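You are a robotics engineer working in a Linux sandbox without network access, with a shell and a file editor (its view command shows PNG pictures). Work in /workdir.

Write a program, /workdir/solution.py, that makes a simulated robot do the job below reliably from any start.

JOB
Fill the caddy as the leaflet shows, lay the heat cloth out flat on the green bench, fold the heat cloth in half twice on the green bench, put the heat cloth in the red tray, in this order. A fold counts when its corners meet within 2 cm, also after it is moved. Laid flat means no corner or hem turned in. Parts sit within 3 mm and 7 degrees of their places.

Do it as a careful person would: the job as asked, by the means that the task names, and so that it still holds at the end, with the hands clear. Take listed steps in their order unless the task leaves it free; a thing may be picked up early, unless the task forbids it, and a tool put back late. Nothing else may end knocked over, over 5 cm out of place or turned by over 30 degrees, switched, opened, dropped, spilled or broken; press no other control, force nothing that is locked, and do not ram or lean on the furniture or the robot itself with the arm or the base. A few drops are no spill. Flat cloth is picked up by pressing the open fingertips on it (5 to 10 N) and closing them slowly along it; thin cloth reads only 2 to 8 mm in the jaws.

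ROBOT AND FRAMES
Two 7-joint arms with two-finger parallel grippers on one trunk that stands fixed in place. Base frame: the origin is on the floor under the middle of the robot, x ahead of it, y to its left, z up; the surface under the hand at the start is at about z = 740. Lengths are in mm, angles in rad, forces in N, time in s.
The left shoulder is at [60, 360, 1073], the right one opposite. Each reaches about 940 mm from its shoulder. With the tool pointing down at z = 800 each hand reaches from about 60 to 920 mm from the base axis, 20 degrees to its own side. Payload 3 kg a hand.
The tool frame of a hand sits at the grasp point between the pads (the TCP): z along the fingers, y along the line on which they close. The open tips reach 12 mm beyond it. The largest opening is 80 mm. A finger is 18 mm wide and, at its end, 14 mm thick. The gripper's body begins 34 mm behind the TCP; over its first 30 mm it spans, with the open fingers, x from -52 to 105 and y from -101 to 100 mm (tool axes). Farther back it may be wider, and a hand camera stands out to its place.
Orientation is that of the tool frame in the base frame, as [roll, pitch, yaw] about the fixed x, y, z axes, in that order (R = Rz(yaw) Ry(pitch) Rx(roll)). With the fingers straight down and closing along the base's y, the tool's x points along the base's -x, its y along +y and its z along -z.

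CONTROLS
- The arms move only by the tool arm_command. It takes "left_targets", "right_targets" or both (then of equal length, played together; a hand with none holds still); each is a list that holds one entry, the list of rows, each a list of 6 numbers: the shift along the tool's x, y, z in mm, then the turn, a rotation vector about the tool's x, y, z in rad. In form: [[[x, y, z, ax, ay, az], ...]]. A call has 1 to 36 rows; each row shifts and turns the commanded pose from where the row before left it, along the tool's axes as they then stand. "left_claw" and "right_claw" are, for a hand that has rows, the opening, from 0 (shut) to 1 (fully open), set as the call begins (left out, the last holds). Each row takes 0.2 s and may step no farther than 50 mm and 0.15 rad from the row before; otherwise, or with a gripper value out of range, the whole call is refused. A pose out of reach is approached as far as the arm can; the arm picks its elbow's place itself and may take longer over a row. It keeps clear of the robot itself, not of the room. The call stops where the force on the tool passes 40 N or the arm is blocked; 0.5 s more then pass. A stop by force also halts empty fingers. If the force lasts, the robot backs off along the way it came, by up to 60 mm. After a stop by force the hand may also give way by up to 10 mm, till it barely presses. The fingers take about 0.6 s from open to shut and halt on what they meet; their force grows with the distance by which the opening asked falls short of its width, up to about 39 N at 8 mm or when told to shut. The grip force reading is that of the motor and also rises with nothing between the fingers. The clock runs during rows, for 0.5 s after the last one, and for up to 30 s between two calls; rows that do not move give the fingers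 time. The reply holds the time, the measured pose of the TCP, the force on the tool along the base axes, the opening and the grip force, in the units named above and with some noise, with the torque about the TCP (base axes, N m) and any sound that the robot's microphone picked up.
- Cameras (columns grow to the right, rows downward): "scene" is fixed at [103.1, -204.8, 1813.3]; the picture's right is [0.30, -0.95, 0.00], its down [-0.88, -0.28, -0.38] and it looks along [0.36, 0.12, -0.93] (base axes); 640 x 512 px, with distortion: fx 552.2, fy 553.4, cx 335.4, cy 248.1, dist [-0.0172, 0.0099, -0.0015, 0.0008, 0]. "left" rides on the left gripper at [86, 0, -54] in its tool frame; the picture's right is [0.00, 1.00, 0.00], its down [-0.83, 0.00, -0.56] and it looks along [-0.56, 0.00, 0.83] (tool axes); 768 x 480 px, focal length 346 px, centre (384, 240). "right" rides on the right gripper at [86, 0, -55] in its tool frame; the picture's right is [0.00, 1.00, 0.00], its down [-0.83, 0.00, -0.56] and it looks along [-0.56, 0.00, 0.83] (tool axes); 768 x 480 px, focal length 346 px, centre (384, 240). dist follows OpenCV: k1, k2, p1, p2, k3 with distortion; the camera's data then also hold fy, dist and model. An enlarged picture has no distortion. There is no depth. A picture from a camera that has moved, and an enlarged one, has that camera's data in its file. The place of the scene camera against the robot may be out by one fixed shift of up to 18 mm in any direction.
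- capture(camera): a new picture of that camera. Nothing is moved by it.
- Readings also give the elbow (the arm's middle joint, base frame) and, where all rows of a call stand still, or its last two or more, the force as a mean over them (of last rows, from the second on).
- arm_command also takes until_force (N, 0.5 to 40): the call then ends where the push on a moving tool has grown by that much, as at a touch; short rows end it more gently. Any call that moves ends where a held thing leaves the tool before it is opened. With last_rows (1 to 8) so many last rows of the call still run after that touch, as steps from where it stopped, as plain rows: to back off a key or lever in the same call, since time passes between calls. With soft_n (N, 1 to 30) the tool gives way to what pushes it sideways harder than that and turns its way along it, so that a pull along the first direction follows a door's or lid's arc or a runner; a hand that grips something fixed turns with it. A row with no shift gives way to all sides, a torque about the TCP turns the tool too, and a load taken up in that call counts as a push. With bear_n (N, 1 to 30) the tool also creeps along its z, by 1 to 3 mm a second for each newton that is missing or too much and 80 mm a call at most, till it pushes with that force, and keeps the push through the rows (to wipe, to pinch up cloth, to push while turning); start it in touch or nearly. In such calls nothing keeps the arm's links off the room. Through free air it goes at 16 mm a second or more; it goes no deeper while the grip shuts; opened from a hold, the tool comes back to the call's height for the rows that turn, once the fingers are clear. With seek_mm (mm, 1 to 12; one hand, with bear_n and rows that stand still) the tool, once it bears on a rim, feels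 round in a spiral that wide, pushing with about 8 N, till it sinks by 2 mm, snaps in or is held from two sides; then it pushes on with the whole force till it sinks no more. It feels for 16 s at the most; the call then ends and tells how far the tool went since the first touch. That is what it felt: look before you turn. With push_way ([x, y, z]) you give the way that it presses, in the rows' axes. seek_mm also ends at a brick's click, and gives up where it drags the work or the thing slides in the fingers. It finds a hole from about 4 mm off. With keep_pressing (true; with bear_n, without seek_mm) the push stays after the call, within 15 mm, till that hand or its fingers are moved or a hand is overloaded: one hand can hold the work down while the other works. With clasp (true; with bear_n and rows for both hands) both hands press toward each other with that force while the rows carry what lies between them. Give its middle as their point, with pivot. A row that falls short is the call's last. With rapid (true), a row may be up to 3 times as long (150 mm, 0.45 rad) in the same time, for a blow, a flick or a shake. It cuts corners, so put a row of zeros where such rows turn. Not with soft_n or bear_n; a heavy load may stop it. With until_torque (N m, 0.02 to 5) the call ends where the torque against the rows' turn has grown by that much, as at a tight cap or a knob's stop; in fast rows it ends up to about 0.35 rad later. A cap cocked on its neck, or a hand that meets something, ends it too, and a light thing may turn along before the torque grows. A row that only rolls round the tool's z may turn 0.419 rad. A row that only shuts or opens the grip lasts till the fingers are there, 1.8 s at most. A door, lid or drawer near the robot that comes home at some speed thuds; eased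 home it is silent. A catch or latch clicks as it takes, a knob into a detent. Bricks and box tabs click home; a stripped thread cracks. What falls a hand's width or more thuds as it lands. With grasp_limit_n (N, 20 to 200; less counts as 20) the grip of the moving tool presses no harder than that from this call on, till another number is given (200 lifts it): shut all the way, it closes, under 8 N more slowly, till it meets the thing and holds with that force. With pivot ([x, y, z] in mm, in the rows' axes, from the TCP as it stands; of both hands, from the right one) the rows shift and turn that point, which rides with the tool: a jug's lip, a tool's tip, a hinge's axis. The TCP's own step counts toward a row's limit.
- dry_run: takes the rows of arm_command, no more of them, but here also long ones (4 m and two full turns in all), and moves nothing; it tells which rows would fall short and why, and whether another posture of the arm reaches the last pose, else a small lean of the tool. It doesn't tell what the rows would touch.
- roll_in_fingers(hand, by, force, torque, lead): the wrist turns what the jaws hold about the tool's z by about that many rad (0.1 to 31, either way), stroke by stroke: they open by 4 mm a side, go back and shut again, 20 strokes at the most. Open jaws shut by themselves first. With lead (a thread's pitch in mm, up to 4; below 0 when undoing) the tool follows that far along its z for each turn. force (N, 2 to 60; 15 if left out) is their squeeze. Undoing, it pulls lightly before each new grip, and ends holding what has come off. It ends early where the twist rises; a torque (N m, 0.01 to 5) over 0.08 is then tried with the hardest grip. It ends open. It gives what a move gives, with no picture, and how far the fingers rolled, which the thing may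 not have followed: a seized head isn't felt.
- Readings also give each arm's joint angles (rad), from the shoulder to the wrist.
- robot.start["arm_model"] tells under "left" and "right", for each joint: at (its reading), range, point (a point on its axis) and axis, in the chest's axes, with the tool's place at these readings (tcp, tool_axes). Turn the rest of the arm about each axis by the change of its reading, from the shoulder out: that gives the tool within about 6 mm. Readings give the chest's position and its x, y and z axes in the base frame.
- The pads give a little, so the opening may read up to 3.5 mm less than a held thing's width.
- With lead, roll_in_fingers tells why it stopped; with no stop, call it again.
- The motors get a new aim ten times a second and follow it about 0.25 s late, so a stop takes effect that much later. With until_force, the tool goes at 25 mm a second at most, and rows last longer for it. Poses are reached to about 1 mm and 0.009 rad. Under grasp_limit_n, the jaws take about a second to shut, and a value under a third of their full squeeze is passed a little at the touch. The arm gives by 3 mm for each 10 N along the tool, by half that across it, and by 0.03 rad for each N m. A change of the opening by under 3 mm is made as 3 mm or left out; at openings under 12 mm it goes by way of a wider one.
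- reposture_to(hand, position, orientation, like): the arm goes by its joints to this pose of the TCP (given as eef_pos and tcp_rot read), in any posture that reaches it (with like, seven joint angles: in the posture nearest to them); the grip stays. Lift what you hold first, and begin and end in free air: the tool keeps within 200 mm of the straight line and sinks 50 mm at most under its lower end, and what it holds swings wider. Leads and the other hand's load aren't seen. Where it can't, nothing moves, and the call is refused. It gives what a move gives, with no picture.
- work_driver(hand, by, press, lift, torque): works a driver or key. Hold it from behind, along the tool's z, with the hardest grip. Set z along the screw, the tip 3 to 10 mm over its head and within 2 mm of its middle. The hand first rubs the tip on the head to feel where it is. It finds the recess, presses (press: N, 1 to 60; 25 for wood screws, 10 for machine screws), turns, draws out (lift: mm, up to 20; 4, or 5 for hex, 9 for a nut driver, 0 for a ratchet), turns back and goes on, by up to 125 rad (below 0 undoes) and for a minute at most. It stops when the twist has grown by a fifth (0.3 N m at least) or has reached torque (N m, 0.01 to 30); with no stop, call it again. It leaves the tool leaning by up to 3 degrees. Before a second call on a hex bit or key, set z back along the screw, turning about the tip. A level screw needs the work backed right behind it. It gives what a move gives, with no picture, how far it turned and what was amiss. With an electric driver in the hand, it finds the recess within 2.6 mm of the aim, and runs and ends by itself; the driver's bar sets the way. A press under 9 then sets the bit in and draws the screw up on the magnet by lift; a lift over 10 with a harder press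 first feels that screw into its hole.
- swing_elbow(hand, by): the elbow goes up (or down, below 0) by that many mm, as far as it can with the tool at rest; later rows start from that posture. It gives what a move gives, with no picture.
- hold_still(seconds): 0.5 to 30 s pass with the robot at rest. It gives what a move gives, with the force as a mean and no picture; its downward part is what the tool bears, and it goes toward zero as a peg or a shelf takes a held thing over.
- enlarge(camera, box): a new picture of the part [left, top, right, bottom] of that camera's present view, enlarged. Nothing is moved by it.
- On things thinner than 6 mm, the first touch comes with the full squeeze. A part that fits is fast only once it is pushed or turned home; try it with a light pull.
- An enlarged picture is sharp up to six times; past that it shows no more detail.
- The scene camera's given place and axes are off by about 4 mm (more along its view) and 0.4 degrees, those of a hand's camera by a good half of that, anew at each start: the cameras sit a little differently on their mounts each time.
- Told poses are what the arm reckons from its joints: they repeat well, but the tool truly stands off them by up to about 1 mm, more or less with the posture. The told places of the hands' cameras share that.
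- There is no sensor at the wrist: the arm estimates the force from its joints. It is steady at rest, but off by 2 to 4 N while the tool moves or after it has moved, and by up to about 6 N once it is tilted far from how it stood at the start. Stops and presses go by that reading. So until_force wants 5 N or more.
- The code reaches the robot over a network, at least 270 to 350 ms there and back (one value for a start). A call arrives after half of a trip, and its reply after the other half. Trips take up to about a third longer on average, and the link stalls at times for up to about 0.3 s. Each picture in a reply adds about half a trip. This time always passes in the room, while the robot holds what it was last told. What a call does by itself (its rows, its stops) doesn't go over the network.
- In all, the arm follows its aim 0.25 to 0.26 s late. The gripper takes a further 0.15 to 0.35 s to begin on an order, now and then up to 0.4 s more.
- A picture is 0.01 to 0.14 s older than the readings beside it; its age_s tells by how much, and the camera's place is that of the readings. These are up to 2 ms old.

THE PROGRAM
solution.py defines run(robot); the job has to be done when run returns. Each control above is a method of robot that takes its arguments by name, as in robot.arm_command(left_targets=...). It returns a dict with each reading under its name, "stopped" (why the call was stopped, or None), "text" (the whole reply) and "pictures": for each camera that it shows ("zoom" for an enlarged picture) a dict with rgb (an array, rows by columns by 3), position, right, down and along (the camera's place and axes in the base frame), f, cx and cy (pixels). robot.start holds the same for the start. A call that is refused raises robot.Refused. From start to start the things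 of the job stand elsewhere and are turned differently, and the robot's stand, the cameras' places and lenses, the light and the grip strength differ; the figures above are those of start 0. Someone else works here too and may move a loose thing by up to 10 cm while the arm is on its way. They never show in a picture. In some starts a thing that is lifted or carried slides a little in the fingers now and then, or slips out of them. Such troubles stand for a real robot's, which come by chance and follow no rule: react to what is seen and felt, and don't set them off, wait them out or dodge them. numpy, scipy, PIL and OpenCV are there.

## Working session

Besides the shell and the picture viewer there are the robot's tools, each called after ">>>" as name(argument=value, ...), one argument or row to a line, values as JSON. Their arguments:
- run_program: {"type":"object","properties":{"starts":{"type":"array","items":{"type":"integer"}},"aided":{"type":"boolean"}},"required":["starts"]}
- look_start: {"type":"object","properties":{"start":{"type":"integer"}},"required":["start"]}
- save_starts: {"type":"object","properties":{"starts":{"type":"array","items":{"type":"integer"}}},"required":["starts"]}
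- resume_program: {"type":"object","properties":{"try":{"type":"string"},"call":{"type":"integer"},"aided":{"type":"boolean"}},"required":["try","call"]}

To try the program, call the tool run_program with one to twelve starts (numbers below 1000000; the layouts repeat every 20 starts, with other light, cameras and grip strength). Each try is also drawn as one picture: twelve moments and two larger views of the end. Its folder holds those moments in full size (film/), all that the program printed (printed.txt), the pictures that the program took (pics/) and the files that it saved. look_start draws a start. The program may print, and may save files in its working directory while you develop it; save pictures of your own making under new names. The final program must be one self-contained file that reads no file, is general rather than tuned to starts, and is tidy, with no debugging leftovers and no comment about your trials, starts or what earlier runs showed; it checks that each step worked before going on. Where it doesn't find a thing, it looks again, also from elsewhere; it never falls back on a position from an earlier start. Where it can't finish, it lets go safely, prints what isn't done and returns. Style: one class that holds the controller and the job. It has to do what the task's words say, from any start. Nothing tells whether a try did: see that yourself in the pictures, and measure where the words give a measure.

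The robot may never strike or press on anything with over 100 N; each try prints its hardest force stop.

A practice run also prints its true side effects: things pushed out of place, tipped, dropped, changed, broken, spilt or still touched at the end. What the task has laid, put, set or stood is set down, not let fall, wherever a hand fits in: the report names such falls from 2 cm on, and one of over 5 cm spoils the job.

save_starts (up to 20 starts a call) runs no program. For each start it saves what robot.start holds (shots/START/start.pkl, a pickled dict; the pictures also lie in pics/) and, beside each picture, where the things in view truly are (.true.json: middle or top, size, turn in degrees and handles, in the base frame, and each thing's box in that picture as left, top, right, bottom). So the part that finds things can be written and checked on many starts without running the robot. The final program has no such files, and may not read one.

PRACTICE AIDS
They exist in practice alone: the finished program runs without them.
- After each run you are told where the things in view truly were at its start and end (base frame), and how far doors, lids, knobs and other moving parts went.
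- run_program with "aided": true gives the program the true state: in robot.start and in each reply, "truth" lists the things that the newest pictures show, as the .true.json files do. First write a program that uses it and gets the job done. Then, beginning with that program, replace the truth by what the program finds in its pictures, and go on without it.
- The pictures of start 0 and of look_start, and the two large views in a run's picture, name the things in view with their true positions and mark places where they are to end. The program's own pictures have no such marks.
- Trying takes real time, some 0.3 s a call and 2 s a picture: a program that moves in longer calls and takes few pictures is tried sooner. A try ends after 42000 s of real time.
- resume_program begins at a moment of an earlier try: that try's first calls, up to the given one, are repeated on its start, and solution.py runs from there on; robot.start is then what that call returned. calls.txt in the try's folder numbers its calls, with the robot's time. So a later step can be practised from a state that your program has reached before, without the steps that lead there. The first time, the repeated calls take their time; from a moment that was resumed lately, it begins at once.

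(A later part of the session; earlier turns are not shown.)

```bash
cd /workdir && cat dev/hooks.py dev/run_all.py dev/lab_base.py dev/mk.sh dev/ed.py
```

```text
# ---- dev hooks (not in the final file)
import os, pickle, time, traceback
np.set_printoptions(precision=2, suppress=True, linewidth=200)
def _note(self, *a):
    with open('log.txt', 'a') as f: f.write(f"[{self.readings['t']:.0f}] " + ' '.join(str(np.round(x, 2) if isinstance(x, (float, np.floating)) else x) for x in a).replace('array', '').replace('np.float64', '') + '\n')
Job.note = _note
def _trace(name, show=lambda s, r, a: ''):
    f = getattr(Job, name)
    def g(self, *a, **k):
        r = f(self, *a, **k); t = show(self, r, a)
        if t is not None: self.note(name, t)
        return r
    setattr(Job, name, g)
def _odd(s, r, a):
    extra = [l for l in s.readings['text'].split('\n') if not l.startswith(('t:', 'left_', 'right_', 'stops so far', 'chest', 'left joints', 'right joints'))]
    if r is False and 'as much as was asked' not in str(extra): return (extra, [(h, s.pose(h).round(), np.atleast_2d(a[0][h])[-1].round()) for h in a[0]])
_trace('move', _odd)
_trace('can_follow', lambda s, r, a: None if r else 'no')
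_trace('reset_posture')
_look = Job.look
def _keep(self, hand, *a, **k):
    v = _look(self, hand, *a, **k); self.nv = getattr(self, 'nv', 0) + 1
    os.makedirs('views', exist_ok=True)
    pickle.dump(dict(png=cv2.imencode('.png', v.rgb.astype(np.uint8))[1], hand=hand, told=v.told, focal=v.focal, centre=v.centre, cast=v.cast, err=self.cameras[hand].error,
                     pose=self.pose(hand), poses={h: self.pose(h) for h in SHOULDERS}, width=self.width(hand), t=self.readings['t'], truth=getattr(self.robot, 'last_truth', None),
                     known={k: getattr(self, k, None) for k in ('caddy', 'leaflet', 'bench', 'tray')}), open(f'views/{self.nv:03d}.pkl', 'wb'))
    return v
Job.look = _keep
class Spy:
    def __init__(s, robot): s.r = robot; s.last_truth = None; s.Refused = robot.Refused; s.start = robot.start
    def __getattr__(s, n):
        f = getattr(s.r, n)
        def g(**k):
            r = f(**k)
            if n in ('capture', 'enlarge') and r.get('truth') is not None: s.last_truth = r['truth']
            return r
        return g
def ortho(cloth):
    pts = at(cloth.cells, BENCH + np.where(cloth.mask, cv2.GaussianBlur(cloth.heights, (0, 0), 2), 1.5))
    v = cloth.views[-1]; im = sample(v, v.rgb, pts); free = sample(v, v.free, pts) > 0.99
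    for v in cloth.views[:-1]:
        im[~free] = sample(v, v.rgb, pts)[~free]; free |= sample(v, v.free, pts) > 0.99
    im = im * 170 / np.percentile(im[cloth.mask].max(-1), 80)
    return np.ascontiguousarray(np.clip(im, 0, 255).astype(np.uint8)[::-1, ::-1])
def _show(self, cloth, plan, tag=''):
    os.makedirs('steps', exist_ok=True); self.ns = getattr(self, 'ns', 0) + 1
    im = ortho(cloth); n = im.shape[0]
    px = lambda p: tuple(int(round(n - 1 - a)) for a in ((np.asarray(p)[:2] - cloth.cells[0, 0]) / 1.25)[::-1])
    truth = [t for t in (getattr(self.robot, 'last_truth', None) or []) if 'own_corners' in t]
    pickle.dump(dict(cloth={k: v for k, v in vars(cloth).items() if k not in ('views', 'cells')}, origin=cloth.cells[0, 0], shape=cloth.cells.shape, im=cv2.imencode('.jpg', im, [1, 95])[1], truth=truth and truth[0],
                     plan=plan, view=self.nv, t=self.readings['t'], known={k: getattr(self, k, None) for k in ('caddy', 'leaflet', 'bench', 'tray', 'square')}), open(f'steps/{self.ns:02d}.pkl', 'wb'))
    for t in truth:
        for i, c in enumerate(t['own_corners']): cv2.circle(im, px(c), 3, (0, 255, 255), -1); cv2.putText(im, str(i), px(np.array(c[:2]) + (4, -4)), 0, 0.6, (0, 255, 255), 2)
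    for hand, p in (plan.pinches.items() if plan else []):
        d = across(heading(p.along)) * p.opening / 2
        cv2.line(im, px(p.place - d), px(p.place + d), (255, 0, 255) if hand == 'left' else (255, 255, 0), 2)
    if hasattr(plan, 'track'):
        cv2.arrowedLine(im, px(plan.track[0]), px(plan.track[-1]), (255, 0, 255) if plan.hand == 'left' else (255, 255, 0), 2)
        for h, p in plan.pinches.items(): cv2.circle(im, px(p.place), 6, (255, 0, 255) if h == 'left' else (255, 255, 0), 1)
    cv2.putText(im, f"{self.ns} t{self.readings['t']:.0f} {cloth.share:.2f} {tag}", (4, 20), 0, 0.7, (255, 255, 255), 2)
    cv2.imwrite(f'steps/{self.ns:02d}.png', im[..., ::-1])
    self.note('STEP', self.ns, truth and np.round(truth[0]['own_corners']).tolist(), plan and {h: (p.round(), round(plan.pinches[h].opening)) for h, p in plan.poses.items()})
Job.show = _show
def save_state(job): pickle.dump({k: v for k, v in vars(job).items() if k not in ('robot', 'readings')}, open('state.pkl', 'wb'))
def restore(robot, src):
    job = Job(Spy(robot)); n = os.getcwd().split('start')[-1]
    vars(job).update(pickle.load(open(f'/workdir/runs/{src}_start{n}/state.pkl', 'rb'))); job.nv = job.ns = 0; job.parking['right'][1] = max(job.tray[1] - 60, -480)
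    return job
def guarded(job, f):
    try: f(job)
    except Unfinished as e: job.note('UNFINISHED', e)
    except Exception: job.note(traceback.format_exc()); print('CRASH')
    job.note('end')
def corners_now(job):
    job.robot.capture(camera='left')
    t = [t for t in job.robot.last_truth if 'own_corners' in t]
    return np.array(t[0]['own_corners']) if t else None
_trace('grip', lambda s, r, a: (s.readings['stopped'], [(h, s.pose(h)[:3], s.force(h), s.width(h)) for h in a[0]]) if s.readings['stopped'] else None)
def _truth(self):
    t = [t for t in (self.robot.capture(camera='scene').get('truth') or []) if 'own_corners' in t] if self.robot.start.get('truth') else []
    if not t: return None
    c = np.array(t[0]['own_corners']); d = sorted(round(float(norm(a - b))) for a, b in combinations(c, 2))
    if d[-1] < 120 or d[1] < 60: return (c - c[0] * (1, 1, 0) - (0, 0, 741)).astype(int).tolist() if d[-1] < 120 else '', d[-1:] if d[-1] < 120 else d[:2]
    return c.astype(int).tolist(), d
Job.truth = _truth
LIMIT = 1250
_see = Job.see_cloth
def _limited(self, place):
    if self.readings['t'] > LIMIT + getattr(self, 'grace', 0): raise Unfinished('dev time limit')
    return _see(self, place)
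Job.see_cloth = _limited
_fs = Job.fold_and_stow
def _graced(self, cloth):
    self.grace = 400; r = _fs(self, cloth); self.grace = 0; return r
Job.fold_and_stow = _graced
_rub = Job.rub
def _long(self, cloth, spots, way, pinned):
    plan = _rub(self, cloth, spots, way, pinned)
    t = [t for t in self.robot.capture(camera='scene')['truth'] if 'own_corners' in t]
    if plan and pinned and t and getattr(self, 'nlong', 0) < 2:
        c = np.array(t[0]['own_corners']); c = c[norm(c[:, :2] - spots[-1, :2]).argmin()]
        if norm(c[:2] - spots[-1, :2]) < 30 and c[2] > 747:
            self.nlong = getattr(self, 'nlong', 0) + 1; h = plan.hand
            pose = plan.track[-1] + np.r_[c[:2] - way * 12 - spots[-1, :2], -spots[-1, 2], 0, 0, 0]
            self.touch({h: pose + (0, 0, 1.2, 0, 0, 0)}, {h: 15}); self.robot.hold_still(seconds=8); self.rise([h]); self.note('LONGPRESS', c[2] - 741, self.truth())
    return plan
Job.rub = _long
def body(job):
    try:
        job.fill_caddy(); save_state(job); job.note('CADDY DONE')
        job.tidy_cloth(); job.note('ALL DONE')
    finally: job.clear_hands()
def run(robot): guarded(Job(Spy(robot)), body)
def C4(job):
    t = [t for t in job.robot.capture(camera='scene')['truth'] if 'own_corners' in t]
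    return np.array(t[0]['own_corners'])
class Lab:
    def __init__(s, job):
        s.job = job; s.c = c = C4(job); a, b = (c[0] + c[3])[:2] / 2, (c[1] + c[2])[:2] / 2
        s.u = unit(b - a); s.v = across(s.u); s.mid = (c[2] + c[3])[:2] / 2
        job.note('start', s.uv(c))
    def uv(s, c): return np.c_[(c[:, :2] - s.mid) @ s.u, (c[:, :2] - s.mid) @ s.v, c[:, 2] - 741][[0, 3, 1, 2]].round().astype(int).tolist()
    def P(s, h, v, z=0, u=0, pitch=0, roll=0, turn=0):
        place = s.mid + s.v * v + s.u * u
        return pose_with(FINGERTIP, at(place, BENCH + z + 9 * abs(np.sin(np.radians(pitch)))), tool_pose(place, 0, bearing(s.u) + OUTWARD[h] + turn, pitch, roll))
    def state(s, tag, hand='right', half=75):
        j = s.job
        j.note(tag, [(j.pose(h)[2].round(1), j.width(h)) for h in SHOULDERS], s.uv(C4(j)), 'view', j.nv + 1)
        j.look(hand, at(j.pose(hand), min(j.pose(hand)[2] - 10, BENCH + 10) if j.pose(hand)[2] < 830 else j.pose(hand)[2] - 30), half)
    def drag(s, h, d, F=5):
        j = s.job; j.grip([h], None, rows=3, bear_n=F)
        j.move({h: j.pose(h) + np.r_[s.v * d, 0, 0, 0, 0]}, step=3, rest=2, bear_n=F)
    def pinch(s, h, pose, to, F=7, high=6, show=False):
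        j = s.job; j.touch({h: pose}, {h: high}); j.grip([h], None, rows=3, bear_n=F); pressed = {h: j.pose(h)}
        if show: s.state('pressed ')
        j.grip([h], to, rows=2, bear_n=F)
        if show: s.state('arched')
        j.shut_on_ridge(pressed)
    def rel(s, tag):
        j = s.job; c = C4(j); m, a, _ = j.line()
        j.note(tag, [j.width(h) for h in SHOULDERS], np.c_[turned(c[:, :2] - m, -a), c[:, 2] - 741][[0, 3, 2, 1]].astype(int).tolist(), max(round(float(norm(a - b))) for a, b in combinations(c, 2)))
    def scoop(s, h, pose, inward, F=6, stages=(33, 26, 19), show=False, share=1.0):
        j = s.job; j.touch({h: pose}, {h: 6}); j.grip([h], None, rows=3, bear_n=F); p = j.pose(h); w = j.width(h)
        if show: s.state('pressed %s' % j.pose(h)[3:].round(1))
        for o in stages:
            p = p + np.r_[inward * (w - o) / 2 * share, 0, 0, 0, 0]; w = o
            j.move({h: raised(p, j.pose(h)[2])}, step=2, opening=o, rest=1, bear_n=F)
        if show: s.state('arched')
        j.shut_on_ridge({h: p})
    def lay(s, poses, place=(530., -90, -30), show=True):
        j = s.job; paths = folding_paths(Record(poses=poses), np.array(place), 3.5)
        for first, last, step, rest in ((0, 1, 15, 0), (1, 3, 30, 4), (3, 5, 35, 0), (5, 7, 18, 0)):
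            j.move({hand: path[first:last] for hand, path in paths.items()}, step=step, rest=rest)
            if last in (3, 7): s.rel('hang' if last == 3 else 'laid')
            if last in (3, 7) and show: s.state('', half=110)
        return paths
    def rel1(s, tag, h, a):
        j = s.job; c = C4(j); m = j.pose(h)
        j.note(tag, j.width(h), m[2].round(), np.c_[turned(c[:, :2] - m[:2], -a), c[:, 2] - 741][[0, 3, 2, 1]].astype(int).tolist(), max(round(float(norm(a - b))) for a, b in combinations(c, 2)))
    def watch(s, target, half=170):
        j = s.job; j.note('side view', j.nv + 1); j.look('right', np.array(target, float), half)
    def top(s):
        j = s.job; c = C4(j); cl = j.see_cloth(np.array([500., -80])); j.note('top view', j.nv)
        q = fit_quadrangle(cl.outline); j.note('sides', norm(np.roll(q, -1, 0) - q), j.truth())
def run(robot):
    guarded(restore(robot, '043'), lambda job: exp(job, Lab(job)))
def frame(job, tag, hand, yaw=None):
    c = C4(job); p = job.pose(hand); yaw = p[3] if yaw is None else yaw
    job.note(tag, p.round(), [job.width(h) for h in SHOULDERS], np.c_[turned(c[:, :2] - p[:2], -yaw), c[:, 2] - p[2]][[0, 3, 1, 2]].round().astype(int).tolist())
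    return c
def aim(job, hand, eye, target, half=200, go=True):
    d = np.array(target, float) - eye; pitch = -56 - np.degrees(np.arctan2(d[2], norm(d[:2])))
    pose = pose_with(job.cameras[hand].offset, np.array(eye, float), tool_pose((0, 0), 0, bearing(d), pitch))
    if go: job.move({hand: pose}, rest=2, step=30)
    job.look(hand, np.array(target, float), half)
def variant(job):
    lines = open('/workdir/dev/variants.txt').read().strip().split('\n'); open('/workdir/dev/variants.txt', 'w').write('\n'.join(lines[1:]))
    job.note('VARIANT', lines[0]); return Record(**eval('dict(' + lines[0] + ')'))
def stack(job, tag, angle, twist, order):
    """corners: toward crease 2, toward spine, z"""
    c = C4(job)[order]; d = max(norm(a - b) for a, b in combinations(c, 2)); z = c[:, 2] - 741; c = c[:, :2] - c[1, :2]
    job.note(tag, 'crease', (c @ heading(angle + twist)).round().astype(int), 'spine', (c @ heading(angle - twist)).round().astype(int), 'z', z.astype(int), round(d), [job.width(h) for h in SHOULDERS])
def loop_view(job, M, along, hand='right'):
    eye = at(M - along * 130, BENCH + 45); d = at(M, BENCH + 8) - eye
    pose = pose_with(job.cameras[hand].offset, eye, tool_pose((0, 0), 0, bearing(d), -56 - np.degrees(np.arctan2(d[2], norm(d[:2])))))
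    job.reach(hand, pose, 950, 80); job.look(hand, at(M, BENCH + 10), 32); job.note('view', job.nv); job.rise([hand])
def fold2(job, path, hand, twist, order, angle=133.9, bend=True):
    for first, last, step, rest in ((None, 2, 15, 0), (2, 4, 25, 4), (4, 6, 35, 0), (6, 8, 18, 0)):
        job.move({hand: path[first:last]}, step=step, rest=rest)
        if last in (4, 8): stack(job, 'fold', angle, twist, order)
    if bend: job.move({hand: path[8:]}, step=4, rest=3); job.release([hand], 18); stack(job, 'laid', angle, twist, order)
#!/bin/bash
cd /workdir; cat dev/lab_base.py - > dev/run_lab2.py; cp dev/run_lab2.py /tmp/lab_$(ls runs | tail -1).py; ./build.sh run_lab2
def edit(p, *pairs):
    p='/workdir/'+(p if '/' in p else 'src/'+p); s=open(p).read()
    for a,b in pairs:
        assert s.count(a)==1,(p,a,s.count(a)); s=s.replace(a,b)
    open(p,'w').write(s)
def between(p, a, b, new):
    p='/workdir/'+(p if '/' in p else 'src/'+p); s=open(p).read(); i=s.index(a); j=s.index(b,i+1) if b else len(s)
    open(p,'w').write(s[:i]+new+s[j:])
```

```bash
cd /workdir && cat dev/A1.py dev/steps.py dev/Q2.py; cat dev/G.py; ls runs | sed 's/_start.*//' | uniq -c | tail -20; nproc; free -g | head -2
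```

```text
# A1.py GLOB: aim errors of fold 1 and their outcome
import sys,re; exec(open('/workdir/dev/steps.py').read())
for d in sorted(glob.glob('/workdir/runs/'+sys.argv[1])):
    L=open(d+'/log.txt').read().split('\n')
    for f in sorted(glob.glob(d+'/steps/*.pkl')):
        c=sload(f); p=c.d['plan']; T=c.d['truth']
        if not T or not hasattr(p,'turn'): continue
        C=np.array(T['own_corners']); n=int(f[-6:-4]); nm=d.split('_start')[-1]; out=[]
        for h in ('left','right'):
            pi=p.pinches[h]; M=(C+np.roll(C,-1,0))[:,:2]/2; k=norm(M-pi.place).argmin(); way=unit((C[k-3]-C[k])[:2]); way*=np.sign(way@heading(p.place[2]-p.turn))
            out.append(f"{h[0]} e={(pi.place-M[k])@way:5.1f} in={abs((pi.place-M[k])@across(way)):4.1f} len={norm(C[k-3]-C[k]):.0f} p={p.poses[h][4]:3.0f} y={p.poses[h][3]:4.0f}")
        i=[k for k,l in enumerate(L) if f'STEP {n} ' in l][0]; res=[]
        for l in L[i+1:i+18]:
            if 'pinch' in l: res.append(re.sub(r"[()' ]|ight|eft",'',l.split('pinch')[1]))
            if 'ironed' in l: res.append(l.split("(")[-1][:-1].replace("'', ",''))
            if 'FOLDED' in l or 'STEP' in l: break
        print(nm,n,' | '.join(out),'z',(C[:,2]-741).astype(int),*res)
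exec(open('/workdir/dev/V.py').read().split("if __name__")[0])
def sload(f):
    d=pickle.load(open(f,'rb')); c=Record(**d['cloth']); n=d['shape']
    c.cells=d['origin']+np.stack(np.meshgrid(np.arange(n[0]),np.arange(n[1]),indexing='ij'),-1)*1.25
    c.im=cv2.imdecode(d['im'],1); c.d=d
    c.px=lambda p: tuple(int(round(n[0]-1-a)) for a in ((np.asarray(p)[:2]-d['origin'])/1.25)[::-1])
    return c
# Q2.py GLOB: corner offsets (along crease normal outward | along spine normal outward | z) through fold 2, relative to IB
import sys,re; exec(open('/workdir/dev/steps.py').read())
for d in sorted(glob.glob('/workdir/runs/'+sys.argv[1])):
    L=open(d+'/log.txt').read().split('\n')
    for f in sorted(glob.glob(d+'/steps/*.pkl')):
        c=sload(f); p=c.d['plan']; T=c.d['truth']
        if not T or not hasattr(p,'twist'): continue
        C=np.array(T['own_corners']); n=int(f[-6:-4]); nm=d.split('/')[-1]
        pi=list(p.pinches.values())[0]; u=heading(pi.along); v=-across(u)*np.sign(p.twist)
        R=np.c_[(C[:,:2]-pi.place)@u+17,(C[:,:2]-pi.place)@v,C[:,2]-741]
        b=np.flatnonzero(R[:,1]>0); t=np.flatnonzero(R[:,1]<0)
        if len(b)!=2 or R[:,0].min()<140: continue
        ib=b[R[b,2].argmin()]; it=[k for k in t if (k-ib)%2][0]
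        if R[ib,2]+R[it,2]>R[:,2].sum()/2: ib=b[b!=ib][0]; it=t[t!=it][0]
        o=[b[b!=ib][0],ib,it,t[t!=it][0]]
        print(nm,n,list(p.poses),'tw',p.twist,'pitch',list(p.poses.values())[0][4],'half',R[o].T.round().astype(int).tolist())
        i=[k for k,l in enumerate(L) if f'STEP {n} ' in l][0]
        for l in L[i+1:i+14]:
            m=re.search(r'(folding \[[\d.]+\]|quartered|FOLDED|drawn).*?\((\[\[.*\]\]), (\[\d+\])',l)
            if m:
                X=np.array(eval(m[2]),float)[o]; X[:,:2]-=X[1,:2]
                print('   ',m[1][:14].ljust(14),(-X[:,:2]@heading(p.place[2]+p.twist)).round().astype(int),(-X[:,:2]@heading(p.place[2]-p.twist)).round().astype(int),X[:,2].astype(int),m[3])
# G.py W C run:start:a-b ... -> cropped montage of steps
import sys; exec(open('/workdir/dev/steps.py').read())
W,C=int(sys.argv[1]),int(sys.argv[2]); ims=[]
for a in sys.argv[3:]:
    r,s,n=a.split(':'); d=sorted(glob.glob(f'/workdir/runs/{r}_start{s}'))[-1]
    ns=[k for p in n.split(',') for k in (range(int(p.split('-')[0]),int(p.split('-')[1])+1) if '-' in p else [int(p)])]
    for k in ns:
        f=f'{d}/steps/{k:02d}.png'
        if not os.path.exists(f): ims.append(np.zeros((W,W,3))); continue
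        im=cv2.imread(f)[...,::-1]; c=sload(f[:-3]+'pkl'); m=(c.outline.min(0)+c.outline.max(0))/2; x,y=c.px(m); h=int(os.environ.get('H',170))
        top=im[:26,:].copy(); im=np.pad(im,((200,200),(200,200),(0,0)))[y+200-h:y+200+h,x+200-h:x+200+h].copy()
        msk=(top.min(-1)>245)[:,:2*h]; im[:26][:,:msk.shape[1]][msk]=255
        cv2.putText(im,s,(4,2*h-6),0,0.7,(255,255,0),2); ims.append(im)
sheet(ims,C,W)
      1 077
      1 078
      1 079
      1 080
      1 081
      1 082
      1 083
      1 084
      1 085
      1 086
      1 087
     12 088
     12 089
      1 090
      1 091
      1 092
      1 093
      1 094
      1 095
      1 096
2
               total        used        free      shared  buff/cache   available
Mem:               3           0           3           0           0           3
```

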